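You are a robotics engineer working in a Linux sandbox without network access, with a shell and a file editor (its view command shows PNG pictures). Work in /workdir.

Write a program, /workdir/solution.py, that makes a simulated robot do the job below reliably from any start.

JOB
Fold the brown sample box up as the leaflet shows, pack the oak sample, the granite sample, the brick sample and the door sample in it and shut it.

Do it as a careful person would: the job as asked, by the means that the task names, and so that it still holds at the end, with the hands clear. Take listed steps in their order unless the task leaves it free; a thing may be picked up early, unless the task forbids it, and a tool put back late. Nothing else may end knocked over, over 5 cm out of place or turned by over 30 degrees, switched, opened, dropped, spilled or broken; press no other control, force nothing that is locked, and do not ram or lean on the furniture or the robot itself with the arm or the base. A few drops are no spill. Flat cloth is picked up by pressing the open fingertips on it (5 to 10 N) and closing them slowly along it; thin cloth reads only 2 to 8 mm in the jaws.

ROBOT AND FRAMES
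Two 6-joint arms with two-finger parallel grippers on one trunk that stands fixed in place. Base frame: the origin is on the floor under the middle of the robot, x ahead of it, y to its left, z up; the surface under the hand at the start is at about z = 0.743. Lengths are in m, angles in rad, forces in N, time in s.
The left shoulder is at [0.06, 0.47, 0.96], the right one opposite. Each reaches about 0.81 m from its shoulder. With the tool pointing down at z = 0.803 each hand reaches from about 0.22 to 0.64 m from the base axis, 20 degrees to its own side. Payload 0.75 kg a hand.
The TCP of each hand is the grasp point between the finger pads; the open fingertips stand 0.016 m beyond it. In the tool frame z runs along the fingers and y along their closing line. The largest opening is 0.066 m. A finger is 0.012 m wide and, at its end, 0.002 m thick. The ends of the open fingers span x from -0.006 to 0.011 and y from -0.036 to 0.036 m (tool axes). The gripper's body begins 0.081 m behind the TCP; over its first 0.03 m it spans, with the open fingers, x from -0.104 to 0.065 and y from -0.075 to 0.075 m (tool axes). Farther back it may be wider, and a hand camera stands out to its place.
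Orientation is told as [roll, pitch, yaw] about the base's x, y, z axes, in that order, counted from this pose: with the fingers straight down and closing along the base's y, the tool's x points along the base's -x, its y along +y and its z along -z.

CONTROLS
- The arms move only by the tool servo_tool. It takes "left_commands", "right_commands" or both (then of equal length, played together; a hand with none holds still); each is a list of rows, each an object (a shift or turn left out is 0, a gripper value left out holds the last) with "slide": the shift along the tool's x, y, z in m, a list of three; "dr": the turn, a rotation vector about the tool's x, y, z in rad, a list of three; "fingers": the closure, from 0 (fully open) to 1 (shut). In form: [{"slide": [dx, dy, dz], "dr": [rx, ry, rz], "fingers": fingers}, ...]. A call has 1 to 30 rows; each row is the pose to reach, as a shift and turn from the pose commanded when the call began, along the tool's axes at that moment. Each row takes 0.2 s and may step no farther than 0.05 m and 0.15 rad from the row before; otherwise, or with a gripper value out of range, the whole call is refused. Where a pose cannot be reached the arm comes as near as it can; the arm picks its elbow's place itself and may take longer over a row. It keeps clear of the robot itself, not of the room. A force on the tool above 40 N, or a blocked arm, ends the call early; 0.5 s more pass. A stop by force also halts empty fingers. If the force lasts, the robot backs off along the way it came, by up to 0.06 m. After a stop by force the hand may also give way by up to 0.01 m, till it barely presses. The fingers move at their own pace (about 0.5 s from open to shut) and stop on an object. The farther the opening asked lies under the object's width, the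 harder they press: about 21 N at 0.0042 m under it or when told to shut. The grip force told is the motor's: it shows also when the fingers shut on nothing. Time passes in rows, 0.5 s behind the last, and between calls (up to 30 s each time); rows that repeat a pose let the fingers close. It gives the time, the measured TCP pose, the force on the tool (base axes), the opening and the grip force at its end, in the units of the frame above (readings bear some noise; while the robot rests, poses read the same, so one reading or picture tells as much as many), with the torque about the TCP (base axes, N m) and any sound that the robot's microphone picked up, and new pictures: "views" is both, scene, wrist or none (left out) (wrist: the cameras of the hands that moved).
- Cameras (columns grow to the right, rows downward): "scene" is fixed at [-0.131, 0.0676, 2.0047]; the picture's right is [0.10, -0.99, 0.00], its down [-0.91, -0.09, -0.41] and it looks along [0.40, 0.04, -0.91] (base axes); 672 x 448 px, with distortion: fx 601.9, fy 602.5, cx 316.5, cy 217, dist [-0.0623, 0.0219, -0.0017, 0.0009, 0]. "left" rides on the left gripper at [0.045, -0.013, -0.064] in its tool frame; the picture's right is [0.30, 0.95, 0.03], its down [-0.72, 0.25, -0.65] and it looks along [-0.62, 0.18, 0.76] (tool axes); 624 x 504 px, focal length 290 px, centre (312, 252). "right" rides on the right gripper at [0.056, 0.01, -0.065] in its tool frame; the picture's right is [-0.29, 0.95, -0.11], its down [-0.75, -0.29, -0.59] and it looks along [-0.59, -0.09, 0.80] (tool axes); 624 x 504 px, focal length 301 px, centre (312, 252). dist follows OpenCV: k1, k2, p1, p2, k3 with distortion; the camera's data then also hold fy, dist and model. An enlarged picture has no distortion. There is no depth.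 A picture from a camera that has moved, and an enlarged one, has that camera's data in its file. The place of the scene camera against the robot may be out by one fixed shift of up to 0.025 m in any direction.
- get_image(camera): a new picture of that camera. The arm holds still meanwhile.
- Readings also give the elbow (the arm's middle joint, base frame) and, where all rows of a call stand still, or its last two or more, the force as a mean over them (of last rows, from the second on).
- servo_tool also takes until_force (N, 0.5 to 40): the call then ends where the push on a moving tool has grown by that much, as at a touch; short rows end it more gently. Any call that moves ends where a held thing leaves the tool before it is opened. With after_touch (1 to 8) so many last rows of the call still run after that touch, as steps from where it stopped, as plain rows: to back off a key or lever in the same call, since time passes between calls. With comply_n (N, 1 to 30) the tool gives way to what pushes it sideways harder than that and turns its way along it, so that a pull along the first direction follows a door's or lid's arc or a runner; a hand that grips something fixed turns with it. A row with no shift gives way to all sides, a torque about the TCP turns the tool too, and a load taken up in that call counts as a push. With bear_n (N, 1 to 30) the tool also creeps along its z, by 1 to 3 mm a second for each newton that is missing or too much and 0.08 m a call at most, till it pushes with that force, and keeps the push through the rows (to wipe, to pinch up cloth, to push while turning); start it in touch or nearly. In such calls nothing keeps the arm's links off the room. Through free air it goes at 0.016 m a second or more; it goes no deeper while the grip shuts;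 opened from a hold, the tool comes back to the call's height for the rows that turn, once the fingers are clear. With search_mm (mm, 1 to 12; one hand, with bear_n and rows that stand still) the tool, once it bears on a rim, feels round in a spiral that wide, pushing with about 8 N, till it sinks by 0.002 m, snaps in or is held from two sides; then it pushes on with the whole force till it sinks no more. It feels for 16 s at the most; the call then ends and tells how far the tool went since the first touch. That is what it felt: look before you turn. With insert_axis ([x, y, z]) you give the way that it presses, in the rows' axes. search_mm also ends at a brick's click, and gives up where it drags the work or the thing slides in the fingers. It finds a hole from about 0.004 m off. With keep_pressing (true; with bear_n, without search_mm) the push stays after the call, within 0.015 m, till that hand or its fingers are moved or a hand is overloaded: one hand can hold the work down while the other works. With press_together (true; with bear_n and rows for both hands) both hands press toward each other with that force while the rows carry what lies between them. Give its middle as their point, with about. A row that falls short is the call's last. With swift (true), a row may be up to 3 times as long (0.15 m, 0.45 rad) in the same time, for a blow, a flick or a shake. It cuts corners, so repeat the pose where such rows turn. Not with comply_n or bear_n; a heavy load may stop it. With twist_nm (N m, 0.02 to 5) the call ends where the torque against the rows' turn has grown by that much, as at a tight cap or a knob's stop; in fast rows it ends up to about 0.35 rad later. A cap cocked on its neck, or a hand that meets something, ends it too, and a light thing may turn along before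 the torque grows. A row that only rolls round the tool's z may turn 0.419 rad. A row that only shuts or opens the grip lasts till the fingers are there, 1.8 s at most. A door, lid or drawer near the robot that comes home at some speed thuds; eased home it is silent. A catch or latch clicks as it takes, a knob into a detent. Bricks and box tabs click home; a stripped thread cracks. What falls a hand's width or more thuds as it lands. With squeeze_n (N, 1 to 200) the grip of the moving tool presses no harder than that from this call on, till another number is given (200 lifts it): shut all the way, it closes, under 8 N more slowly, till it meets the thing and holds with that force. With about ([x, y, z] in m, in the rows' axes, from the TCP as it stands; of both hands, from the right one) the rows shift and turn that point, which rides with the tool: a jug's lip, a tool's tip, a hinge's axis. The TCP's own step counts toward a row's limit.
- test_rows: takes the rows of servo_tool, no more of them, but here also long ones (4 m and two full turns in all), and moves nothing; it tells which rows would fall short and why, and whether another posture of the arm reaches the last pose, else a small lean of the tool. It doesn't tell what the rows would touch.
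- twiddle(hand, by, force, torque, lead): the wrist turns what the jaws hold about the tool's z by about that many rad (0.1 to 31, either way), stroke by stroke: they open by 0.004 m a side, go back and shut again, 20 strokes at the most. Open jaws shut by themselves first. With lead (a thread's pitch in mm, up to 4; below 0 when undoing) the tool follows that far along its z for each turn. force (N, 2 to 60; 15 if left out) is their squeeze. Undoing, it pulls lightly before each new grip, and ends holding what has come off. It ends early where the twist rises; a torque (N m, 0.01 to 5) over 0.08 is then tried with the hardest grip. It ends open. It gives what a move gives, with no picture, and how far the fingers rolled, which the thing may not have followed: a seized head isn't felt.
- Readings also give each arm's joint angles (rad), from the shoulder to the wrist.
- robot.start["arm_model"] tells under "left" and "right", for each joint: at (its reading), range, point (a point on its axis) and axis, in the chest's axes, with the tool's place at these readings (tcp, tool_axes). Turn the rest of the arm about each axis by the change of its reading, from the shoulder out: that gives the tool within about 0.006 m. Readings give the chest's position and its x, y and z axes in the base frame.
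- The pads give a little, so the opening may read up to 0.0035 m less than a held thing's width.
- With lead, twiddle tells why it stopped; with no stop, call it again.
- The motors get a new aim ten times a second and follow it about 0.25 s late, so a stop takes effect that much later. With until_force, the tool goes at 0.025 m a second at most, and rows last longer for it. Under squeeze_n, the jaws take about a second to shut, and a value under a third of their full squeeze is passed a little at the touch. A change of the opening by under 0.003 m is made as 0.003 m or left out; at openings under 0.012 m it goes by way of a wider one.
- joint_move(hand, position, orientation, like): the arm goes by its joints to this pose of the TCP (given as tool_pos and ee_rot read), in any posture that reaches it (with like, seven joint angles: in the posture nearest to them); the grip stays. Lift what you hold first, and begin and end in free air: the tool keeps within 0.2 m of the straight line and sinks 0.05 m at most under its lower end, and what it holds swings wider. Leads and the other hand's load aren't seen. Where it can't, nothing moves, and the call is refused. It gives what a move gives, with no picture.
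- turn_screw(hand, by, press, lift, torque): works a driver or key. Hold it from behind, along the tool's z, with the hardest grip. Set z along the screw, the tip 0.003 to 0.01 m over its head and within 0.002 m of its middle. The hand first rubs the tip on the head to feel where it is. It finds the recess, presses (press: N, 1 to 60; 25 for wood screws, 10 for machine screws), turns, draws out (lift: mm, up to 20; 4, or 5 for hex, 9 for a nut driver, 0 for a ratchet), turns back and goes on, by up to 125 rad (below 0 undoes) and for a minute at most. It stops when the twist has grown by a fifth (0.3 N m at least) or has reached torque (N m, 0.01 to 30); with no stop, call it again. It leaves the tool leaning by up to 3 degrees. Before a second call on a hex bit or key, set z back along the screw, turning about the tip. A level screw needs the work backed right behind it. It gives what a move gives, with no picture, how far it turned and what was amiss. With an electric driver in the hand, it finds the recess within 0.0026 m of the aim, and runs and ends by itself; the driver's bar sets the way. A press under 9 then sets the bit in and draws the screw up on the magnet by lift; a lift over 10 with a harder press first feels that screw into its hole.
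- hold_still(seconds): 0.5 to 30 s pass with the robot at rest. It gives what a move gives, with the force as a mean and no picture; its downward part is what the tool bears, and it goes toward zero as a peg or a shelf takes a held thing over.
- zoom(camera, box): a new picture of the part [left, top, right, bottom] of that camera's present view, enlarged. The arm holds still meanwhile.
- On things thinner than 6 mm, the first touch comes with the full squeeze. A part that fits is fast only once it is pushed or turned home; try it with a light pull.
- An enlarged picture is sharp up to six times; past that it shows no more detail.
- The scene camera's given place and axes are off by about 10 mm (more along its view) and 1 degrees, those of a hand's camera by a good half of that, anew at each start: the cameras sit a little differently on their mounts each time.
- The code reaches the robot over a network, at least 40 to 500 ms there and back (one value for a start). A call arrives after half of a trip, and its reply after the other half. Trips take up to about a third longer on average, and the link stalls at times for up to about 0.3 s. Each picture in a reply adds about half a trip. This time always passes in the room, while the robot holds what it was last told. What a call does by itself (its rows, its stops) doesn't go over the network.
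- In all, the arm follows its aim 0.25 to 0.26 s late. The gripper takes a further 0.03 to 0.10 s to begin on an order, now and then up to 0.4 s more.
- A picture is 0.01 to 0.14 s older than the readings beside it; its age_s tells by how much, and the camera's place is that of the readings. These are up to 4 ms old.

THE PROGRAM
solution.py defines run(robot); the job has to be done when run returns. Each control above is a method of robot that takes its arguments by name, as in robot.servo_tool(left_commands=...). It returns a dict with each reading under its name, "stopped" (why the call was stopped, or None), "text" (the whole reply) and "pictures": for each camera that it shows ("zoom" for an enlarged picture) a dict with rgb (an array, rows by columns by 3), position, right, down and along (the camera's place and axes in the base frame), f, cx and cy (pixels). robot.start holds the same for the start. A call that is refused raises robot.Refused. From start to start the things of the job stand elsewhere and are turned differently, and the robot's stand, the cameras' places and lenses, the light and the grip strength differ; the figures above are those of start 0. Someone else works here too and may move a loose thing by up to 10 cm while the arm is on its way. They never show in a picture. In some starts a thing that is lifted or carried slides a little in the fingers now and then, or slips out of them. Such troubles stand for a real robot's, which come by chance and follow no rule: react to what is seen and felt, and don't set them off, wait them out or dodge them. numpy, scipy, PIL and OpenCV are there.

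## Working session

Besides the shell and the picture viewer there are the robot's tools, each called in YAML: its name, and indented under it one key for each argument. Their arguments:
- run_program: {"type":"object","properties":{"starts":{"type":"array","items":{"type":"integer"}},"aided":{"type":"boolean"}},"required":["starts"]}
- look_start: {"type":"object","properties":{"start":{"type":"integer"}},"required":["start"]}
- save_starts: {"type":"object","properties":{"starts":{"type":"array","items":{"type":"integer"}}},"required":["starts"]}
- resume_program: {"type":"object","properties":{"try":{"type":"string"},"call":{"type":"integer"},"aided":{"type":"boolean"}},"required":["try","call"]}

Start 0 reads:
t: 0.0
left_tool_pos: [0.3207, 0.1485, 1.0625]
left_ee_rot: [0.012, 0.009, -0.003]
left_ft_force: [-0.2, -0.8, 1.1]
left_torque: [0.01, -0.02, 0.01]
left_opening: 0.066
left_grasp_force: 0.1
left_joint angles: [0.89, 0.199, 0.0, 1.306, 0.0, 1.653, 0.885]
left_elbow: [0.1341, 0.3791, 1.242]
right_tool_pos: [0.3321, -0.1174, 1.0159]
right_ee_rot: [-0.012, 0.011, 0.003]
right_ft_force: [-0.4, 1.2, 0.4]
right_torque: [-0.03, 0.03, -0.02]
right_opening: 0.066
right_grasp_force: 0.1
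right_joint angles: [0.913, 0.312, 0.0, 1.297, 0.0, 1.548, 0.909]
right_elbow: [0.1509, -0.352, 1.227]
chest position: [0.0, -0.0002, 0.96]
chest axes: [[1.0, 0.0, 0.0], [0.0, 1.0, 0.0], [0.0, 0.0, 1.0]]
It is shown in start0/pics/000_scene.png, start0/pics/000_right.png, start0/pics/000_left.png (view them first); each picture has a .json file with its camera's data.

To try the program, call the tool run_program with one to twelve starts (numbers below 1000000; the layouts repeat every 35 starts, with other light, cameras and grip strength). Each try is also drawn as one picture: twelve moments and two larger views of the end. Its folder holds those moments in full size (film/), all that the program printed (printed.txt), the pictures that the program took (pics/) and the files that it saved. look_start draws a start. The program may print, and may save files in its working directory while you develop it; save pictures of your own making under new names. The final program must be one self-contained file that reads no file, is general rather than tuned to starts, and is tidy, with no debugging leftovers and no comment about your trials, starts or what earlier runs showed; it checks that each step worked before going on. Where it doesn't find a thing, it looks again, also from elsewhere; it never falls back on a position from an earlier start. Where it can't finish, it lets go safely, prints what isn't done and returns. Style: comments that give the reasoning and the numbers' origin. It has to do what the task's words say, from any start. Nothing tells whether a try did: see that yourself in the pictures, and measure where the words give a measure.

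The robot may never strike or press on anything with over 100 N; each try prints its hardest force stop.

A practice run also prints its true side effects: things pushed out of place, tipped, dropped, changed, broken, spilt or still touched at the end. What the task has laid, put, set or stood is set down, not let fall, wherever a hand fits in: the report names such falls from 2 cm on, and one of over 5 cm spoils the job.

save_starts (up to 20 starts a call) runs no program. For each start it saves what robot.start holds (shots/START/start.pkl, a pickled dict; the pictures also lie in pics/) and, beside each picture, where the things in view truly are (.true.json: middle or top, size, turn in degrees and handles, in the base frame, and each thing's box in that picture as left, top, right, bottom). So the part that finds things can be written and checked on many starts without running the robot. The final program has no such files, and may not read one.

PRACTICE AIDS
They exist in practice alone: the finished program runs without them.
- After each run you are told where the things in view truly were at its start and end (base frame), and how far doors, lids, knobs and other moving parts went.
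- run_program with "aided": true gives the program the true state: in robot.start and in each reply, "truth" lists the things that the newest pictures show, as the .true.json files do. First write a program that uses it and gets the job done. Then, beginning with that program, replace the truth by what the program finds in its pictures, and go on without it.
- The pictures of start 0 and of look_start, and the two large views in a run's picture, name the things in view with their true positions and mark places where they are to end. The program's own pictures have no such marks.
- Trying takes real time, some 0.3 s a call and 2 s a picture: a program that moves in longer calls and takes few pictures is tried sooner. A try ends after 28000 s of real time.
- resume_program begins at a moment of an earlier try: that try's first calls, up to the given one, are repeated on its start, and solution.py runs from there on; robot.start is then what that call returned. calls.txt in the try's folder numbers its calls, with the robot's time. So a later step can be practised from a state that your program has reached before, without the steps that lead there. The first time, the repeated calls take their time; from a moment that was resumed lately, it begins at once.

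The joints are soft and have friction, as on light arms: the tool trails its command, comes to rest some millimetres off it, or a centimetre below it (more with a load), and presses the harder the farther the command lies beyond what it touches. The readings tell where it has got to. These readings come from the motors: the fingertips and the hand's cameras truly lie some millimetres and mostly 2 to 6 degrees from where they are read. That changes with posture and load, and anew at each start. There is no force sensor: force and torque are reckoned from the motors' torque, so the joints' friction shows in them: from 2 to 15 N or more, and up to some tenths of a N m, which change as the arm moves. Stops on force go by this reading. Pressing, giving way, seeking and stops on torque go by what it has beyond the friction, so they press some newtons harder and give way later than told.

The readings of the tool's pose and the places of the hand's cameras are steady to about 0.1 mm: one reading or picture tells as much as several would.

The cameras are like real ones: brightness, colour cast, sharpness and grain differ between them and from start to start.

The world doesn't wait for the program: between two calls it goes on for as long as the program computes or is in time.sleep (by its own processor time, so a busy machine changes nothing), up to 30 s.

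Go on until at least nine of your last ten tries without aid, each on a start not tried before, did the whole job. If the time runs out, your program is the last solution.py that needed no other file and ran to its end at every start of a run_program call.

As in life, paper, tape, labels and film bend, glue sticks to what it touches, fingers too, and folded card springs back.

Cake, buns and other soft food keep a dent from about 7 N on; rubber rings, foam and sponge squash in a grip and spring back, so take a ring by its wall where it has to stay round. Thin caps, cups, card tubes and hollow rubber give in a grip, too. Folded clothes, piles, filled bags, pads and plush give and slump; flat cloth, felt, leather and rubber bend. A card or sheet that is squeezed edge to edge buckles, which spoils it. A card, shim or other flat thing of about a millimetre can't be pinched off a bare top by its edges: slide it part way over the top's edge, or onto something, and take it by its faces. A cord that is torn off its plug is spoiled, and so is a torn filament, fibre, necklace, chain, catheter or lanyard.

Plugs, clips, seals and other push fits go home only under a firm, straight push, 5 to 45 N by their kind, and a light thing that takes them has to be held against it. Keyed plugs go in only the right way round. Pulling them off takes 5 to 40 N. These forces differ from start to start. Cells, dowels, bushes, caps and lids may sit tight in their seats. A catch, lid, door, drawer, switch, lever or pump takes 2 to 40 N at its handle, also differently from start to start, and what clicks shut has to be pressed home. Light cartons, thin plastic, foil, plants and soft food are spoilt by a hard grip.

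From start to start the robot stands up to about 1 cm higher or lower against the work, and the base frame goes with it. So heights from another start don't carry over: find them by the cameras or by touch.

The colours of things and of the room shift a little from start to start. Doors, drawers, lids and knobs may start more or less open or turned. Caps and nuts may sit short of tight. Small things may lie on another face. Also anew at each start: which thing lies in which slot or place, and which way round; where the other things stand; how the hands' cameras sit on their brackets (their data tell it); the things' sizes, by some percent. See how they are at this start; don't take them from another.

```bash
cd /workdir; ls -laR . | head -50; cat start0/pics/*.json; nproc; free -g; python3 -c "import sys; print(sys.version)"; pip list 2>/dev/null
```

```text
.:
total 16
drwxr-xr-x  4 agent agent 4096 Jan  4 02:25 .
drwxr-xr-x 22 root  root  4096 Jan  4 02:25 ..
drwxr-xr-x  2 agent agent 4096 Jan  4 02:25 pics
drwxr-xr-x  3 agent agent 4096 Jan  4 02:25 start0

./pics:
total 8
drwxr-xr-x 2 agent agent 4096 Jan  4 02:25 .
drwxr-xr-x 4 agent agent 4096 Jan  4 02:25 ..

./start0:
total 12
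drwxr-xr-x 3 agent agent 4096 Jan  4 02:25 .
drwxr-xr-x 4 agent agent 4096 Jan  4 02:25 ..
drwxr-xr-x 2 agent agent 4096 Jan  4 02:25 pics

./start0/pics:
total 1220
drwxr-xr-x 2 agent agent   4096 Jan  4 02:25 .
drwxr-xr-x 3 agent agent   4096 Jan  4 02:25 ..
-rw-r--r-- 1 agent agent    196 Jan  1  1970 000_left.json
-rw-r--r-- 1 agent agent 391215 Jan  1  1970 000_left.png
-rw-r--r-- 1 agent agent    199 Jan  1  1970 000_right.json
-rw-r--r-- 1 agent agent 347376 Jan  1  1970 000_right.png
-rw-r--r-- 1 agent agent    275 Jan  1  1970 000_scene.json
-rw-r--r-- 1 agent agent 485671 Jan  1  1970 000_scene.png
{"position": [0.276, 0.1341, 1.1269], "right": [-0.298, 0.9545, -0.0117], "down": [0.7283, 0.2353, 0.6436], "along": [0.617, 0.1833, -0.7652], "f": 290.3, "cx": 312.0, "cy": 252.0, "age_s": 0.039}{"position": [0.2759, -0.1055, 1.0819], "right": [0.2846, 0.9542, 0.0929], "down": [0.7591, -0.2834, 0.586], "along": [0.5855, -0.0963, -0.8049], "f": 301.1, "cx": 312.0, "cy": 252.0, "age_s": 0.038}{"position": [-0.131, 0.0676, 2.0047], "right": [0.1017, -0.9948, 0.0], "down": [-0.9095, -0.093, -0.4052], "along": [0.4031, 0.0412, -0.9142], "f": 601.9, "cx": 316.5, "cy": 217.0, "fy": 602.5, "dist": [-0.0623, 0.0219, -0.0017, 0.0009, 0], "model": "radial", "age_s": 0.06}2
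               total        used        free      shared  buff/cache   available
Mem:               3           0           3           0           0           3
Swap:              0           0           0
3.13.15 (main, Aug  5 2026, 12:25:43) [GCC 15.3.0]
```

View /workdir/start0/pics/000_scene.png

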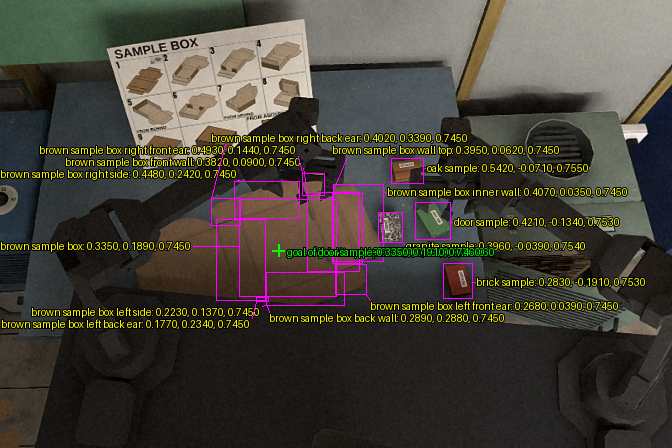

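View /workdir/start0/pics/000_right.png

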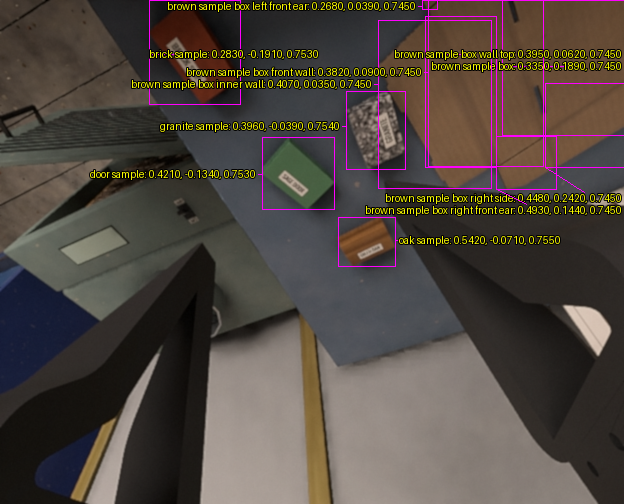

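View /workdir/start0/pics/000_left.png

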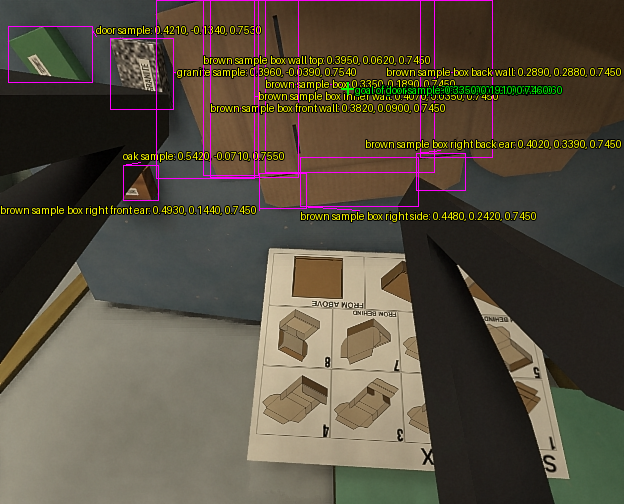

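save_starts:
  starts: [0,1,2,3,4,5,6,7,8,9,10,11,12,13,14,15,16,17,18,19]

```text
shots/0: start.pkl, pics/000_scene.true.json, pics/000_right.true.json, pics/000_left.true.json
shots/1: start.pkl, pics/000_scene.true.json, pics/000_right.true.json, pics/000_left.true.json
shots/2: start.pkl, pics/000_scene.true.json, pics/000_right.true.json, pics/000_left.true.json
shots/3: start.pkl, pics/000_scene.true.json, pics/000_right.true.json, pics/000_left.true.json
shots/4: start.pkl, pics/000_scene.true.json, pics/000_right.true.json, pics/000_left.true.json
shots/5: start.pkl, pics/000_scene.true.json, pics/000_right.true.json, pics/000_left.true.json
shots/6: start.pkl, pics/000_scene.true.json, pics/000_right.true.json, pics/000_left.true.json
shots/7: start.pkl, pics/000_scene.true.json, pics/000_right.true.json, pics/000_left.true.json
shots/8: start.pkl, pics/000_scene.true.json, pics/000_right.true.json, pics/000_left.true.json
shots/9: start.pkl, pics/000_scene.true.json, pics/000_right.true.json, pics/000_left.true.json
shots/10: start.pkl, pics/000_scene.true.json, pics/000_right.true.json, pics/000_left.true.json
shots/11: start.pkl, pics/000_scene.true.json, pics/000_right.true.json, pics/000_left.true.json
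shots/12: start.pkl, pics/000_scene.true.json, pics/000_right.true.json, pics/000_left.true.json
shots/13: start.pkl, pics/000_scene.true.json, pics/000_right.true.json, pics/000_left.true.json
shots/14: start.pkl, pics/000_scene.true.json, pics/000_right.true.json, pics/000_left.true.json
shots/15: start.pkl, pics/000_scene.true.json, pics/000_right.true.json, pics/000_left.true.json
shots/16: start.pkl, pics/000_scene.true.json, pics/000_right.true.json, pics/000_left.true.json
shots/17: start.pkl, pics/000_scene.true.json, pics/000_right.true.json, pics/000_left.true.json
shots/18: start.pkl, pics/000_scene.true.json, pics/000_right.true.json, pics/000_left.true.json
shots/19: start.pkl, pics/000_scene.true.json, pics/000_right.true.json, pics/000_left.true.json
```

```bash
cd /workdir; ls -R shots | head -40; cat shots/0/pics/*scene*.true.json; python3 -c "import numpy, scipy, cv2, PIL; print(numpy.__version__, scipy.__version__, cv2.__version__, PIL.__version__)"; python3 -c "import matplotlib" ; python3 -c "import mujoco"
```

```text
shots:
0
1
10
11
12
13
14
15
16
17
18
19
2
3
4
5
6
7
8
9

shots/0:
pics
start.pkl

shots/0/pics:
000_left.json
000_left.png
000_left.true.json
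000_right.json
000_right.png
000_right.true.json
000_scene.json
000_scene.png
000_scene.true.json

shots/1:
pics
start.pkl
{"time_s": 0.0, "things": [{"name": "brown sample box", "centre": [0.335, 0.189, 0.745], "size": [0.193, 0.163, 0.003], "yaw": 25.0, "tilt": 0, "foot_top_z": [0.743, 0.746], "box": [239, 199, 336, 296]}, {"name": "oak sample", "centre": [0.542, -0.071, 0.755], "size": [0.066, 0.042, 0.024], "yaw": 105.0, "tilt": 0, "foot_top_z": [0.743, 0.767], "box": [391, 158, 423, 183]}, {"name": "brown sample box inside", "top": [0.335, 0.191, 0.746], "size": [0.166, 0.126], "yaw": 25.0}, {"name": "granite sample", "centre": [0.396, -0.039, 0.754], "size": [0.064, 0.044, 0.021], "yaw": -169.0, "tilt": 0, "foot_top_z": [0.743, 0.764], "box": [378, 212, 402, 242]}, {"name": "brick sample", "centre": [0.283, -0.191, 0.753], "size": [0.066, 0.043, 0.021], "yaw": 15.0, "tilt": 0, "foot_top_z": [0.743, 0.764], "box": [443, 263, 472, 298]}, {"name": "door sample", "centre": [0.421, -0.134, 0.753], "size": [0.071, 0.049, 0.019], "yaw": 32.0, "tilt": 0, "foot_top_z": [0.743, 0.762], "box": [415, 202, 450, 239]}, {"name": "brown sample box inner wall", "centre": [0.407, 0.035, 0.745], "handles": [[0.415, 0.017, 0.745]], "moves": "turns", "axis": [-0.91, -0.42, 0.0], "pivot": [0.396, 0.059, 0.745], "now": -0.0, "shut_open": [90.0, 0.0], "box": [333, 184, 383, 261]}, {"name": "brown sample box left front ear", "centre": [0.268, 0.039, 0.745], "handles": [[0.288, 0.024, 0.745]], "moves": "turns", "axis": [-0.91, -0.42, 0.0], "pivot": [0.255, 0.066, 0.745], "now": -0.0, "shut_open": [90.0, 0.0], "box": [335, 264, 366, 294]}, {"name": "brown sample box front wall", "centre": [0.382, 0.09, 0.745], "moves": "turns", "axis": [-0.91, -0.42, 0.0], "pivot": [0.37, 0.115, 0.745], "now":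 -0.0, "shut_open": [90.0, 0.0], "box": [307, 192, 359, 271]}, {"name": "brown sample box wall top", "centre": [0.395, 0.062, 0.745], "moves": "turns", "axis": [-0.91, -0.42, 0.0], "pivot": [0.393, 0.066, 0.745], "now": -0.0, "shut_open": [90.0, 0.0], "box": [332, 193, 362, 263]}, {"name": "brown sample box left side", "centre": [0.223, 0.137, 0.745], "moves": "turns", "axis": [-0.42, 0.91, 0.0], "pivot": [0.248, 0.149, 0.745], "now": 0.0, "shut_open": [90.0, 0.0], "box": [266, 272, 344, 305]}, {"name": "brown sample box back wall", "centre": [0.289, 0.288, 0.745], "moves": "turns", "axis": [0.91, 0.42, 0.0], "pivot": [0.301, 0.263, 0.745], "now": -0.0, "shut_open": [90.0, 0.0], "box": [216, 219, 265, 300]}, {"name": "brown sample box right side", "centre": [0.448, 0.242, 0.745], "moves": "turns", "axis": [0.42, -0.91, 0.0], "pivot": [0.423, 0.23, 0.745], "now": 0.0, "shut_open": [90.0, 0.0], "box": [234, 181, 299, 218]}, {"name": "brown sample box left back ear", "centre": [0.177, 0.234, 0.745], "handles": [[0.178, 0.26, 0.745]], "moves": "turns", "axis": [0.91, 0.42, 0.0], "pivot": [0.189, 0.208, 0.745], "now": 0.0, "shut_open": [90.0, 0.0], "box": [256, 297, 268, 301]}, {"name": "brown sample box right front ear", "centre": [0.493, 0.144, 0.745], "handles": [[0.499, 0.122, 0.745]], "moves": "turns", "axis": [-0.91, -0.42, 0.0], "pivot": [0.481, 0.171, 0.745], "now": -0.0, "shut_open": [90.0, 0.0], "box": [302, 173, 324, 195]}, {"name": "brown sample box right back ear", "centre": [0.402, 0.339, 0.745], "handles": [[0.389, 0.358, 0.745]], "moves": "turns", "axis": [0.91, 0.42, 0.0], "pivot": [0.415, 0.313, 0.745], "now": 0.0, "shut_open": [90.0, 0.0], "box": [211, 198, 240, 225]}]}2.3.5 1.16.1 4.12.0 12.3.0Traceback (most recent call last):
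  File "<string>", line 1, in <module>
    import matplotlib
ModuleNotFoundError: No module named 'matplotlib'
```

```bash
cd /workdir; python3 -c "
import pickle, json
s=pickle.load(open('shots/0/start.pkl','rb'))
for k,v in s.items():
    if k=='pictures':
        for c,p in v.items(): print(c,{a:(b if a!='rgb' else b.shape) for a,b in p.items()})
    else: print(k,':',v)
"
python3 - <<'E'
import json
for i in range(20):
    t=json.load(open(f'/workdir/shots/{i}/pics/000_scene.true.json'))['things']
    print(i)
    for o in t:
        if 'size' in o: print('   ',o['name'],o.get('centre',o.get('top')),o['size'],o['yaw'],o.get('tilt'))
    print('    ',[o['name'].replace('brown sample box ','') for o in t if 'size' not in o])
E
```

```text
stopped : None
text : t: 0.0
left_tool_pos: [0.3207, 0.1485, 1.0625]
left_ee_rot: [0.012, 0.009, -0.003]
left_ft_force: [-0.2, -0.8, 1.1]
left_torque: [0.01, -0.02, 0.01]
left_opening: 0.066
left_grasp_force: 0.1
left_joint angles: [0.89, 0.199, 0.0, 1.306, 0.0, 1.653, 0.885]
left_elbow: [0.1341, 0.3791, 1.242]
right_tool_pos: [0.3321, -0.1174, 1.0159]
right_ee_rot: [-0.012, 0.011, 0.003]
right_ft_force: [-0.4, 1.2, 0.4]
right_torque: [-0.03, 0.03, -0.02]
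right_opening: 0.066
right_grasp_force: 0.1
right_joint angles: [0.913, 0.312, 0.0, 1.297, 0.0, 1.548, 0.909]
right_elbow: [0.1509, -0.352, 1.227]
chest position: [0.0, -0.0002, 0.96]
chest axes: [[1.0, 0.0, 0.0], [0.0, 1.0, 0.0], [0.0, 0.0, 1.0]]
t : 0.0
left_tool_pos : [0.3207, 0.1485, 1.0625]
left_ee_rot : [0.012, 0.009, -0.003]
left_ft_force : [-0.2, -0.8, 1.1]
left_torque : [0.01, -0.02, 0.01]
left_opening : 0.066
left_grasp_force : 0.1
left_joint angles : [0.89, 0.199, 0.0, 1.306, 0.0, 1.653, 0.885]
left_elbow : [0.1341, 0.3791, 1.242]
right_tool_pos : [0.3321, -0.1174, 1.0159]
right_ee_rot : [-0.012, 0.011, 0.003]
right_ft_force : [-0.4, 1.2, 0.4]
right_torque : [-0.03, 0.03, -0.02]
right_opening : 0.066
right_grasp_force : 0.1
right_joint angles : [0.913, 0.312, 0.0, 1.297, 0.0, 1.548, 0.909]
right_elbow : [0.1509, -0.352, 1.227]
chest position : [0.0, -0.0002, 0.96]
chest axes : [[1.0, 0.0, 0.0], [0.0, 1.0, 0.0], [0.0, 0.0, 1.0]]
scene {'position': array([-0.131 ,  0.0676,  2.0047]), 'right': array([ 0.1017, -0.9948,  0.    ]), 'down': array([-0.9095, -0.093 , -0.4052]), 'along': array([ 0.4031,  0.0412, -0.9142]), 'f': 601.9, 'cx': 316.5, 'cy': 217.0, 'fy': 602.5, 'dist': array([-0.0623,  0.0219, -0.0017,  0.0009,  0.    ]), 'model': 'radial', 'age_s': 0.06, 'rgb': (448, 672, 3)}
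right {'position': array([ 0.2759, -0.1055,  1.0819]), 'right': array([0.2846, 0.9542, 0.0929]), 'down': array([ 0.7591, -0.2834,  0.586 ]), 'along': array([ 0.5855, -0.0963, -0.8049]), 'f': 301.1, 'cx': 312.0, 'cy': 252.0, 'age_s': 0.038, 'rgb': (504, 624, 3)}
left {'position': array([0.276 , 0.1341, 1.1269]), 'right': array([-0.298 ,  0.9545, -0.0117]), 'down': array([0.7283, 0.2353, 0.6436]), 'along': array([ 0.617 ,  0.1833, -0.7652]), 'f': 290.3, 'cx': 312.0, 'cy': 252.0, 'age_s': 0.039, 'rgb': (504, 624, 3)}
arm_model : {'left': {'at': [0.88959, 0.19914, 0.0, 1.30516, 0.0, 1.65318, 0.88558], 'range': [[-3.05433, 3.05433], [-1.81514, 1.22173], [0.0, 0.0], [0.03491, 3.10669], [-3.05433, 3.05433], [-1.8326, 2.19911], [-3.05433, 3.05433]], 'point': [[0.06, 0.47, -0.0481], [0.06, 0.47, 0.0], [0.06, 0.47, 0.0], [0.1341, 0.3786, 0.2823], [0.2598, 0.2235, 0.2956], [0.3226, 0.146, 0.3022], [0.3216, 0.1473, 0.1975]], 'axis': [[0.0, 0.0, -1.0], [0.7768, 0.6297, 0.0], [0.0, 0.0, 0.0], [0.7768, 0.6297, 0.0], [-0.6283, 0.7751, -0.0665], [0.7768, 0.6297, 0.0], [0.01, -0.0123, 0.9999]], 'slides': [False, False, False, False, False, False, False], 'tcp': [0.3207, 0.1485, 0.1025], 'tool_axes': [[-1.0, 0.0032, 0.0092], [0.0033, 0.9999, 0.0123], [-0.0092, 0.0123, -0.9999]]}, 'right': {'at': [0.91351, 0.31206, 0.0, 1.2973, 0.00035, 1.54881, 0.90897], 'range': [[-3.05433, 3.05433], [-1.81514, 1.22173], [0.0, 0.0], [0.03491, 3.10669], [-3.05433, 3.05433], [-1.8326, 2.19911], [-3.05433, 3.05433]], 'point': [[0.06, -0.47, -0.048], [0.06, -0.47, 0.0], [0.06, -0.47, 0.0], [0.1509, -0.3522, 0.2672], [0.273, -0.194, 0.2595], [0.3341, -0.1149, 0.2557], [0.333, -0.1163, 0.1509]], 'axis': [[0.0, 0.0, 1.0], [-0.7916, 0.611, 0.0], [0.0, 0.0, 0.0], [-0.7916, 0.611, 0.0], [0.6106, 0.791, -0.0386], [-0.7916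, 0.6111, 0.0004], [-0.0104, -0.013, -0.9999]], 'slides': [False, False, False, False, False, False, False], 'tcp': [0.3321, -0.1175, 0.0559], 'tool_axes': [[-0.9999, -0.0036, 0.0097], [-0.0037, 0.9999, -0.0129], [-0.0097, -0.0129, -0.9999]]}}
0
    brown sample box [0.335, 0.189, 0.745] [0.193, 0.163, 0.003] 25.0 0
    oak sample [0.542, -0.071, 0.755] [0.066, 0.042, 0.024] 105.0 0
    brown sample box inside [0.335, 0.191, 0.746] [0.166, 0.126] 25.0 None
    granite sample [0.396, -0.039, 0.754] [0.064, 0.044, 0.021] -169.0 0
    brick sample [0.283, -0.191, 0.753] [0.066, 0.043, 0.021] 15.0 0
    door sample [0.421, -0.134, 0.753] [0.071, 0.049, 0.019] 32.0 0
     ['inner wall', 'left front ear', 'front wall', 'wall top', 'left side', 'back wall', 'right side', 'left back ear', 'right front ear', 'right back ear']
1
    brown sample box [0.473, 0.166, 0.732] [0.193, 0.163, 0.003] -17.0 0
    oak sample [0.427, -0.122, 0.741] [0.07, 0.045, 0.021] 47.0 0
    brown sample box inside [0.473, 0.167, 0.734] [0.166, 0.126] -17.0 None
    granite sample [0.522, -0.228, 0.741] [0.065, 0.045, 0.021] -84.0 0
    brick sample [0.351, -0.209, 0.74] [0.063, 0.041, 0.02] -66.0 0
    door sample [0.569, -0.08, 0.739] [0.072, 0.049, 0.017] 177.0 0
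     ['left front ear', 'front wall', 'wall top', 'inner wall', 'left side', 'right front ear', 'left back ear', 'back wall', 'right side', 'right back ear']
2
    brown sample box [0.338, 0.257, 0.751] [0.193, 0.163, 0.003] 30.0 0
    oak sample [0.3, -0.161, 0.76] [0.073, 0.047, 0.02] -106.0 0
    brown sample box inside [0.337, 0.259, 0.753] [0.166, 0.126] 30.0 None
    granite sample [0.318, -0.041, 0.759] [0.065, 0.045, 0.019] 62.0 0
    brick sample [0.44, -0.078, 0.76] [0.068, 0.044, 0.021] -179.0 0
    door sample [0.558, -0.108, 0.759] [0.065, 0.044, 0.018] -2.0 0
    leaflet [0.712, 0.176, 0.882] [0.42, 0.193, 0.265] -95.0 0
     ['right side', 'right front ear', 'front wall', 'wall top', 'right back ear', 'inner wall', 'back wall', 'left front ear', 'left side']
3
    brown sample box [0.36, 0.281, 0.749] [0.193, 0.163, 0.003] -15.0 0
    oak sample [0.392, -0.166, 0.758] [0.074, 0.047, 0.022] -6.0 0
    brown sample box inside [0.361, 0.283, 0.75] [0.166, 0.126] -15.0 None
    granite sample [0.323, -0.034, 0.758] [0.06, 0.042, 0.021] 160.0 0
    brick sample [0.256, -0.119, 0.757] [0.068, 0.044, 0.019] -26.0 0
    door sample [0.495, 0.021, 0.756] [0.067, 0.046, 0.018] -18.0 0
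     ['back wall', 'right side', 'right back ear', 'left side', 'front wall', 'left back ear', 'lid', 'wall top', 'right front ear', 'left front ear']
4
    brown sample box [0.412, 0.201, 0.74] [0.193, 0.163, 0.003] -10.0 0
    oak sample [0.541, -0.179, 0.75] [0.068, 0.044, 0.022] -23.0 0
    brown sample box inside [0.412, 0.203, 0.742] [0.166, 0.126] -10.0 None
    granite sample [0.547, -0.038, 0.748] [0.069, 0.048, 0.019] 138.0 0
    brick sample [0.334, -0.068, 0.749] [0.064, 0.041, 0.02] -56.0 0
    door sample [0.338, -0.218, 0.748] [0.072, 0.049, 0.018] -74.0 0
     ['front wall', 'left side', 'wall top', 'left front ear', 'inner wall', 'back wall', 'right side', 'left back ear', 'right front ear', 'right back ear']
5
    brown sample box [0.272, 0.373, 0.741] [0.193, 0.163, 0.003] 15.0 0
    oak sample [0.224, 0.11, 0.751] [0.068, 0.044, 0.023] -34.0 0
    brown sample box inside [0.271, 0.374, 0.743] [0.166, 0.126] 15.0 None
    granite sample [0.481, 0.004, 0.749] [0.07, 0.049, 0.019] -130.0 0
    brick sample [0.347, 0.022, 0.75] [0.062, 0.04, 0.02] 6.0 0
    door sample [0.418, 0.178, 0.749] [0.067, 0.046, 0.018] -130.0 0
    leaflet [0.599, 0.392, 0.872] [0.42, 0.193, 0.265] -74.0 0
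     ['right side', 'back wall', 'inner wall', 'right back ear', 'front wall', 'right front ear', 'wall top', 'lid', 'right lid wing']
6
    brown sample box [0.388, 0.204, 0.75] [0.193, 0.163, 0.003] 12.0 0
    oak sample [0.331, -0.03, 0.759] [0.065, 0.042, 0.021] 3.0 0
    brown sample box inside [0.387, 0.206, 0.751] [0.166, 0.126] 12.0 None
    granite sample [0.53, -0.139, 0.758] [0.069, 0.048, 0.02] 94.0 0
    brick sample [0.373, -0.168, 0.758] [0.069, 0.044, 0.02] -6.0 0
    door sample [0.46, -0.071, 0.758] [0.071, 0.049, 0.019] -29.0 0
     ['left side', 'left front ear', 'front wall', 'wall top', 'inner wall', 'left back ear', 'back wall', 'right side', 'right front ear', 'right back ear']
7
    brown sample box [0.439, 0.31, 0.739] [0.193, 0.163, 0.003] 7.0 0
    oak sample [0.417, -0.06, 0.748] [0.075, 0.049, 0.021] -166.0 0
    brown sample box inside [0.438, 0.312, 0.74] [0.166, 0.126] 7.0 None
    granite sample [0.258, -0.12, 0.748] [0.061, 0.042, 0.021] -95.0 0
    brick sample [0.321, -0.037, 0.747] [0.061, 0.039, 0.02] 161.0 0
    door sample [0.562, -0.124, 0.747] [0.067, 0.046, 0.018] 103.0 0
     ['front wall', 'left side', 'wall top', 'left front ear', 'inner wall', 'back wall', 'left back ear', 'right side', 'right front ear', 'right back ear']
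8
    brown sample box [0.358, 0.203, 0.739] [0.193, 0.163, 0.003] -26.0 0
    oak sample [0.433, -0.176, 0.748] [0.07, 0.045, 0.022] 143.0 0
    brown sample box inside [0.359, 0.205, 0.74] [0.166, 0.126] -26.0 None
    granite sample [0.426, -0.064, 0.747] [0.062, 0.043, 0.019] 55.0 0
    brick sample [0.549, -0.153, 0.747] [0.06, 0.039, 0.019] -112.0 0
    door sample [0.259, -0.125, 0.747] [0.074, 0.05, 0.019] 76.0 0
     ['front wall', 'wall top', 'inner wall', 'right front ear', 'right side', 'left front ear', 'left side', 'back wall', 'right back ear', 'left back ear']
9
    brown sample box [0.374, 0.169, 0.739] [0.193, 0.163, 0.003] 12.0 0
    oak sample [0.455, -0.081, 0.749] [0.069, 0.044, 0.023] -154.0 0
    brown sample box inside [0.374, 0.17, 0.74] [0.166, 0.126] 12.0 None
    granite sample [0.353, -0.097, 0.747] [0.065, 0.045, 0.019] -83.0 0
    brick sample [0.376, -0.216, 0.747] [0.065, 0.042, 0.019] 25.0 0
    door sample [0.602, -0.145, 0.746] [0.069, 0.047, 0.017] 61.0 0
     ['inner wall', 'wall top', 'left front ear', 'front wall', 'left side', 'back wall', 'left back ear', 'right front ear', 'right side', 'right back ear']
10
    brown sample box [0.423, 0.291, 0.741] [0.193, 0.163, 0.003] 9.0 0
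    oak sample [0.287, 0.071, 0.75] [0.068, 0.044, 0.021] -29.0 0
    brown sample box inside [0.423, 0.293, 0.742] [0.166, 0.126] 9.0 None
    granite sample [0.424, -0.006, 0.75] [0.065, 0.045, 0.021] -90.0 0
    brick sample [0.646, 0.113, 0.749] [0.063, 0.041, 0.019] 13.0 0
    door sample [0.538, -0.031, 0.748] [0.074, 0.05, 0.018] -27.0 0
     ['back wall', 'right side', 'right back ear', 'left side', 'front wall', 'left back ear', 'wall top', 'right front ear', 'lid', 'left front ear']
11
    brown sample box [0.407, 0.134, 0.733] [0.193, 0.163, 0.003] 0.0 0
    oak sample [0.626, -0.083, 0.742] [0.072, 0.046, 0.022] 39.0 0
    brown sample box inside [0.407, 0.135, 0.734] [0.166, 0.126] 0.0 None
    granite sample [0.425, -0.229, 0.742] [0.062, 0.043, 0.021] -29.0 0
    brick sample [0.386, -0.139, 0.741] [0.064, 0.041, 0.02] -52.0 0
    door sample [0.524, -0.229, 0.74] [0.068, 0.047, 0.018] -112.0 0
     ['back wall', 'left side', 'left back ear', 'front wall', 'right side', 'right back ear', 'wall top', 'left front ear', 'lid', 'right front ear']
12
    brown sample box [0.375, 0.388, 0.732] [0.193, 0.163, 0.003] 13.0 0
    oak sample [0.322, 0.025, 0.741] [0.072, 0.046, 0.021] -145.0 0
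    brown sample box inside [0.374, 0.389, 0.734] [0.166, 0.126] 13.0 None
    granite sample [0.509, 0.095, 0.741] [0.065, 0.045, 0.02] -120.0 0
    brick sample [0.425, 0.074, 0.74] [0.06, 0.039, 0.019] 78.0 0
    door sample [0.504, 0.0, 0.739] [0.07, 0.048, 0.017] 82.0 0
    leaflet [0.613, 0.527, 0.863] [0.42, 0.193, 0.265] -79.0 0
     ['back wall', 'right side', 'right back ear', 'left side', 'left back ear', 'front wall', 'lid', 'right front ear', 'right lid wing']
13
    brown sample box [0.398, 0.283, 0.744] [0.193, 0.163, 0.003] -17.0 0
    oak sample [0.333, -0.114, 0.755] [0.074, 0.048, 0.023] 141.0 0
    brown sample box inside [0.399, 0.285, 0.746] [0.166, 0.126] -17.0 None
    granite sample [0.502, 0.044, 0.753] [0.067, 0.047, 0.02] 172.0 0
    brick sample [0.421, -0.004, 0.754] [0.069, 0.045, 0.021] -84.0 0
    door sample [0.515, -0.054, 0.752] [0.069, 0.047, 0.017] 80.0 0
     ['front wall', 'wall top', 'left side', 'left front ear', 'back wall', 'inner wall', 'right side', 'right front ear', 'left back ear', 'right back ear']
14
    brown sample box [0.447, 0.251, 0.747] [0.193, 0.163, 0.003] -31.0 0
    oak sample [0.422, -0.026, 0.756] [0.075, 0.048, 0.022] 108.0 0
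    brown sample box inside [0.448, 0.253, 0.749] [0.166, 0.126] -31.0 None
    granite sample [0.342, -0.046, 0.756] [0.061, 0.042, 0.022] -63.0 0
    brick sample [0.534, -0.006, 0.755] [0.063, 0.041, 0.019] 133.0 0
    door sample [0.494, -0.169, 0.755] [0.069, 0.047, 0.019] -30.0 0
     ['front wall', 'wall top', 'left front ear', 'inner wall', 'left side', 'right front ear', 'right side', 'back wall', 'left back ear', 'right back ear']
15
    brown sample box [0.459, 0.227, 0.736] [0.193, 0.163, 0.003] 1.0 0
    oak sample [0.474, -0.18, 0.747] [0.074, 0.048, 0.023] -110.0 0
    brown sample box inside [0.459, 0.229, 0.738] [0.166, 0.126] 1.0 None
    granite sample [0.56, -0.145, 0.744] [0.066, 0.046, 0.019] 91.0 0
    brick sample [0.231, -0.124, 0.745] [0.069, 0.044, 0.02] 97.0 0
    door sample [0.397, -0.081, 0.743] [0.07, 0.048, 0.017] -98.0 0
     ['left front ear', 'left side', 'front wall', 'wall top', 'inner wall', 'left back ear', 'back wall', 'right front ear', 'right side', 'left lid wing']
16
    brown sample box [0.362, 0.254, 0.739] [0.193, 0.163, 0.003] 22.0 0
    oak sample [0.519, -0.092, 0.748] [0.076, 0.049, 0.023] -82.0 0
    brown sample box inside [0.361, 0.256, 0.74] [0.166, 0.126] 22.0 None
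    granite sample [0.418, -0.041, 0.747] [0.067, 0.047, 0.021] 19.0 0
    brick sample [0.307, 0.014, 0.747] [0.064, 0.041, 0.02] 131.0 0
    door sample [0.426, -0.123, 0.747] [0.065, 0.045, 0.019] -36.0 0
     ['front wall', 'left side', 'back wall', 'wall top', 'left front ear', 'right side', 'left back ear', 'inner wall', 'right front ear', 'right back ear']
17
    brown sample box [0.347, 0.178, 0.743] [0.193, 0.163, 0.003] 23.0 0
    oak sample [0.428, -0.057, 0.752] [0.071, 0.045, 0.021] -87.0 0
    brown sample box inside [0.346, 0.179, 0.744] [0.166, 0.126] 23.0 None
    granite sample [0.622, -0.159, 0.751] [0.064, 0.045, 0.019] 40.0 0
    brick sample [0.317, -0.082, 0.751] [0.064, 0.041, 0.02] 179.0 0
    door sample [0.369, -0.159, 0.75] [0.069, 0.048, 0.017] -166.0 0
     ['front wall', 'right side', 'wall top', 'back wall', 'right front ear', 'left side', 'right back ear', 'inner wall', 'left front ear', 'left back ear']
18
    brown sample box [0.289, 0.169, 0.744] [0.193, 0.163, 0.003] -8.0 0
    oak sample [0.448, -0.122, 0.755] [0.066, 0.042, 0.024] 119.0 0
    brown sample box inside [0.289, 0.171, 0.746] [0.166, 0.126] -8.0 None
    granite sample [0.219, -0.158, 0.752] [0.065, 0.045, 0.019] -102.0 0
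    brick sample [0.334, -0.098, 0.753] [0.068, 0.044, 0.02] -133.0 0
    door sample [0.399, -0.235, 0.751] [0.067, 0.046, 0.017] 139.0 0
    leaflet [0.635, 0.166, 0.876] [0.42, 0.193, 0.265] -96.0 0
     ['front wall', 'wall top', 'inner wall', 'right front ear', 'right side', 'left side', 'back wall', 'right back ear', 'left back ear']
19
    brown sample box [0.381, 0.346, 0.74] [0.193, 0.163, 0.003] 7.0 0
    oak sample [0.492, -0.037, 0.749] [0.075, 0.048, 0.021] -142.0 0
    brown sample box inside [0.381, 0.348, 0.742] [0.166, 0.126] 7.0 None
    granite sample [0.504, -0.137, 0.749] [0.066, 0.045, 0.02] -104.0 0
    brick sample [0.277, 0.031, 0.749] [0.067, 0.043, 0.02] 89.0 0
    door sample [0.375, 0.027, 0.747] [0.074, 0.051, 0.017] 142.0 0
     ['front wall', 'right side', 'back wall', 'wall top', 'left side', 'right front ear', 'right back ear', 'inner wall', 'left front ear', 'left back ear']
```

```bash
cd /workdir; mkdir -p tmp; python3 - <<'E'
import cv2, numpy as np
for k in range(0,18,6):
    ims=[cv2.imread(f'shots/{i}/pics/000_scene.png') for i in range(k,k+6)]
    cv2.imwrite(f'tmp/m{k}.png',np.vstack([np.hstack(ims[0:2]),np.hstack(ims[2:4]),np.hstack(ims[4:6])]))
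E
```

```text
(no output)
```

View /workdir/tmp/m0.png

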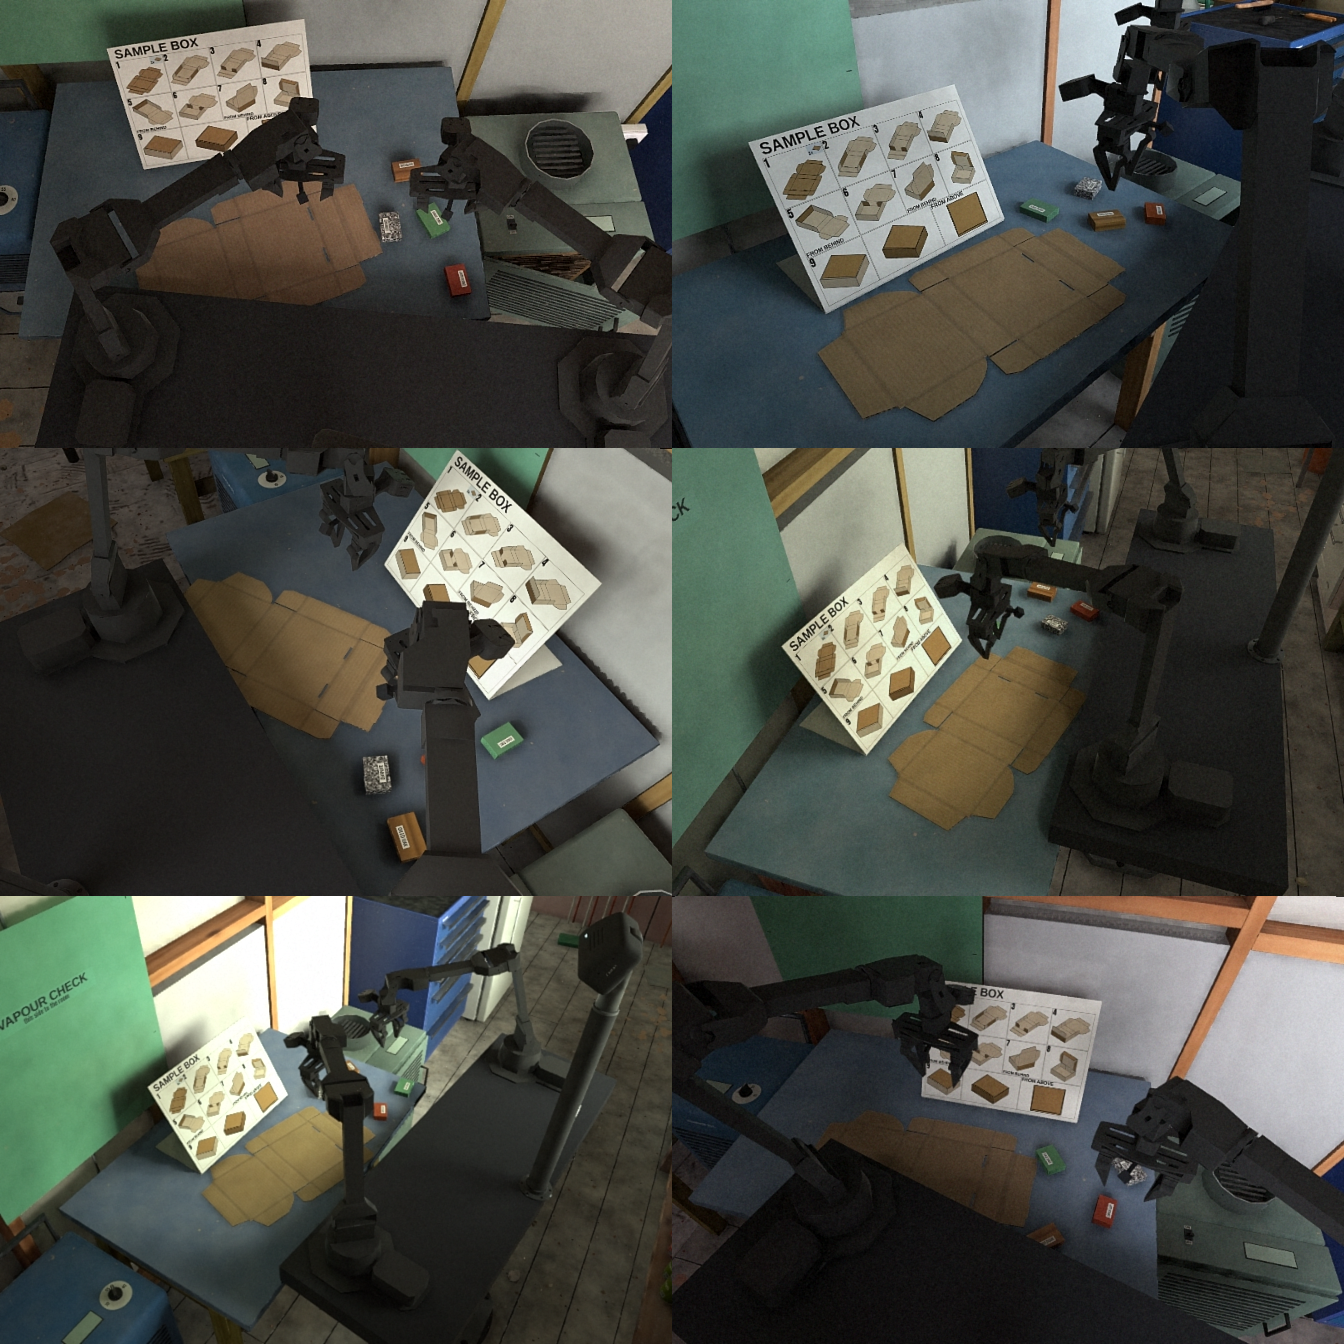

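```bash
cd /workdir; python3 -c "import mujoco; print(mujoco.__version__)"; python3 - <<'E'
import pkgutil
print(sorted(m.name for m in pkgutil.iter_modules() if 'site-packages' in str(m.module_finder)))
E
cat > solution.py <<'E'
import json
def run(robot):
    print(json.dumps(robot.start.get('truth')))
    for box in ([70,80,335,320],[80,130,170,215],[150,110,240,195],[215,90,305,175],[100,180,190,265],[165,160,255,245],[235,140,325,225],[120,230,210,315],[190,200,280,285],[245,175,335,260],[135,220,465,430],[140,280,330,425],[230,220,460,380]):
        r=robot.zoom(camera='scene',box=box)
    print(r['text'])
    print({k:v for k,v in r['pictures']['zoom'].items() if k!='rgb'}, r['pictures']['zoom']['rgb'].shape)
    print(json.dumps(r.get('truth')))
E
```

```text
3.10.0
['OpenGL', 'PIL', 'absl', 'etils', 'fsspec', 'glfw', 'importlib_resources', 'mujoco', 'numpy', 'scipy', 'typing_extensions', 'zipp']
```

run_program:
  starts: [1]
  aided: true

```text
start 1: the program ran to its end; ended at 3 s after 13 calls; force stops 0; side effects: none; picture: runs/002_start1/film.png
truly, at the start (base frame, m): brown sample box middle [0.473, 0.166, 0.732], turned -17.0 degrees; oak sample middle [0.427, -0.122, 0.741], turned 47.0 degrees; brown sample box inside top [0.473, 0.167, 0.734], turned -17.0 degrees; granite sample middle [0.522, -0.228, 0.741], turned -84.0 degrees; brick sample middle [0.351, -0.209, 0.74], turned -66.0 degrees; door sample middle [0.569, -0.08, 0.739], turned 177.0 degrees; brown sample box left front ear middle [0.323, 0.098, 0.732], turned to -0.0 degrees (shut 90.0, open 0.0); brown sample box front wall middle [0.441, 0.061, 0.732], turned to -0.0 degrees (shut 90.0, open 0.0); brown sample box wall top middle [0.433,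 0.031, 0.732], turned to -0.0 degrees (shut 90.0, open 0.0); brown sample box inner wall middle [0.424, 0.002, 0.732], turned to -0.0 degrees (shut 90.0, open 0.0); brown sample box left side middle [0.354, 0.201, 0.732], turned to 0.0 degrees (shut 90.0, open 0.0); brown sample box right front ear middle [0.561, 0.027, 0.732], turned to -0.0 degrees (shut 90.0, open 0.0); brown sample box left back ear middle [0.385, 0.304, 0.732], turned to 0.0 degrees (shut 90.0, open 0.0); brown sample box back wall middle [0.504, 0.27, 0.732], turned to -0.0 degrees (shut 90.0, open 0.0); brown sample box right side middle [0.592, 0.13, 0.732], turned to 0.0 degrees (shut 90.0, open 0.0); brown sample box right back ear middle [0.623, 0.233, 0.732], turned to 0.0 degrees (shut 90.0, open 0.0)
truly, at the end (base frame, m): brown sample box middle [0.473, 0.166, 0.732], turned -17.0 degrees; oak sample middle [0.427, -0.122, 0.741], turned 47.0 degrees; brown sample box inside top [0.473, 0.167, 0.734], turned -17.0 degrees; granite sample middle [0.522, -0.228, 0.741], turned -84.0 degrees; brick sample middle [0.351, -0.209, 0.74], turned -66.0 degrees; door sample middle [0.569, -0.08, 0.739], turned 177.0 degrees; brown sample box left front ear middle [0.323, 0.098, 0.732], turned to -0.0 degrees (shut 90.0, open 0.0); brown sample box front wall middle [0.441, 0.061, 0.732], turned to -0.0 degrees (shut 90.0, open 0.0); brown sample box wall top middle [0.433, 0.031, 0.732], turned to -0.0 degrees (shut 90.0, open 0.0); brown sample box inner wall middle [0.424, 0.002, 0.732], turned to -0.0 degrees (shut 90.0, open 0.0); brown sample box left side middle [0.354, 0.201, 0.732], turned to 0.0 degrees (shut 90.0, open 0.0); brown sample box right front ear middle [0.561, 0.027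, 0.732], turned to -0.0 degrees (shut 90.0, open 0.0); brown sample box left back ear middle [0.385, 0.304, 0.732], turned to 0.0 degrees (shut 90.0, open 0.0); brown sample box back wall middle [0.504, 0.27, 0.732], turned to -0.0 degrees (shut 90.0, open 0.0); brown sample box right side middle [0.592, 0.13, 0.732], turned to 0.0 degrees (shut 90.0, open 0.0); brown sample box right back ear middle [0.623, 0.233, 0.732], turned to 0.0 degrees (shut 90.0, open 0.0)
truly, parts that move: brown sample box left front ear turns from 90 (shut) to 0 (open) degrees: -0 at the start, -0 to -0 on the way, -0 at the end; brown sample box front wall turns from 90 (shut) to 0 (open) degrees: -0 at the start, -0 to -0 on the way, -0 at the end; brown sample box wall top turns from 90 (shut) to 0 (open) degrees: -0 at the start, -0 to -0 on the way, -0 at the end; brown sample box inner wall turns from 90 (shut) to 0 (open) degrees: -0 at the start, -0 to -0 on the way, -0 at the end; brown sample box left side turns from 90 (shut) to 0 (open) degrees: 0 at the start, 0 to 0 on the way, 0 at the end; brown sample box right front ear turns from 90 (shut) to 0 (open) degrees: -0 at the start, -0 to -0 on the way, -0 at the end; brown sample box left back ear turns from 90 (shut) to 0 (open) degrees: 0 at the start, 0 to 0 on the way, 0 at the end; brown sample box back wall turns from 90 (shut) to 0 (open) degrees: -0 at the start, -0 to -0 on the way, -0 at the end
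ntre": [0.522, -0.228, 0.741], "size": [0.065, 0.045, 0.021], "yaw": -84.0, "tilt": 0, "foot_top_z": [0.731, 0.752]}, {"name": "brick sample", "centre": [0.351, -0.209, 0.74], "size": [0.063, 0.041, 0.02], "yaw": -66.0, "tilt": 0, "foot_top_z": [0.731, 0.75]}, {"name": "door sample", "centre": [0.569, -0.08, 0.739], "size": [0.072, 0.049, 0.017], "yaw": 177.0, "tilt": 0, "foot_top_z": [0.731, 0.747]}, {"name": "brown sample box left front ear", "centre": [0.323, 0.098, 0.732], "handles": [[0.327, 0.073, 0.732]], "moves": "turns", "axis": [-0.96, 0.29, 0.0], "pivot": [0.331, 0.127, 0.732], "now": -0.0, "shut_open": [90.0, 0.0]}, {"name": "brown sample box front wall", "centre": [0.441, 0.061, 0.732], "moves": "turns", "axis": [-0.96, 0.29, 0.0], "pivot": [0.449, 0.087, 0.732], "now": -0.0, "shut_open": [90.0, 0.0]}, {"name": "brown sample box wall top", "centre": [0.433, 0.031, 0.732], "moves": "turns", "axis": [-0.96, 0.29, 0.0], "pivot": [0.434, 0.035, 0.732], "now": -0.0, "shut_open": [90.0, 0.0]}, {"name": "brown sample box inner wall", "centre": [0.424, 0.002, 0.732], "handles": [[0.418, -0.016, 0.732]], "moves": "turns", "axis": [-0.96, 0.29, 0.0], "pivot": [0.432, 0.028, 0.732], "now": -0.0, "shut_open": [90.0, 0.0]}, {"name": "brown sample box left side", "centre": [0.354, 0.201, 0.732], "moves": "turns", "axis": [0.29, 0.96, 0.0], "pivot": [0.381, 0.193, 0.732], "now": 0.0, "shut_open": [90.0, 0.0]}, {"name": "brown sample box right front ear", "centre": [0.561, 0.027, 0.732], "handles": [[0.55, 0.006, 0.732]], "moves": "turns", "axis": [-0.96, 0.29, 0.0], "pivot": [0.57, 0.055, 0.732], "now": -0.0, "shut_open": [90.0, 0.0]}, {"name": "brown sample box left back ear", "centre": [0.385, 0.304, 0.732], "handles": [[0.402, 0.323, 0.732]], "moves": "turns", "axis": [0.96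, -0.29, 0.0], "pivot": [0.376, 0.276, 0.732], "now": 0.0, "shut_open": [90.0, 0.0]}, {"name": "brown sample box back wall", "centre": [0.504, 0.27, 0.732], "moves": "turns", "axis": [0.96, -0.29, 0.0], "pivot": [0.496, 0.244, 0.732], "now": -0.0, "shut_open": [90.0, 0.0]}, {"name": "brown sample box right side", "centre": [0.592, 0.13, 0.732], "moves": "turns", "axis": [-0.29, -0.96, 0.0], "pivot": [0.565, 0.138, 0.732], "now": 0.0, "shut_open": [90.0, 0.0]}, {"name": "brown sample box right back ear", "centre": [0.623, 0.233, 0.732], "handles": [[0.625, 0.256, 0.732]], "moves": "turns", "axis": [0.96, -0.29, 0.0], "pivot": [0.615, 0.205, 0.732], "now": 0.0, "shut_open": [90.0, 0.0]}]
```

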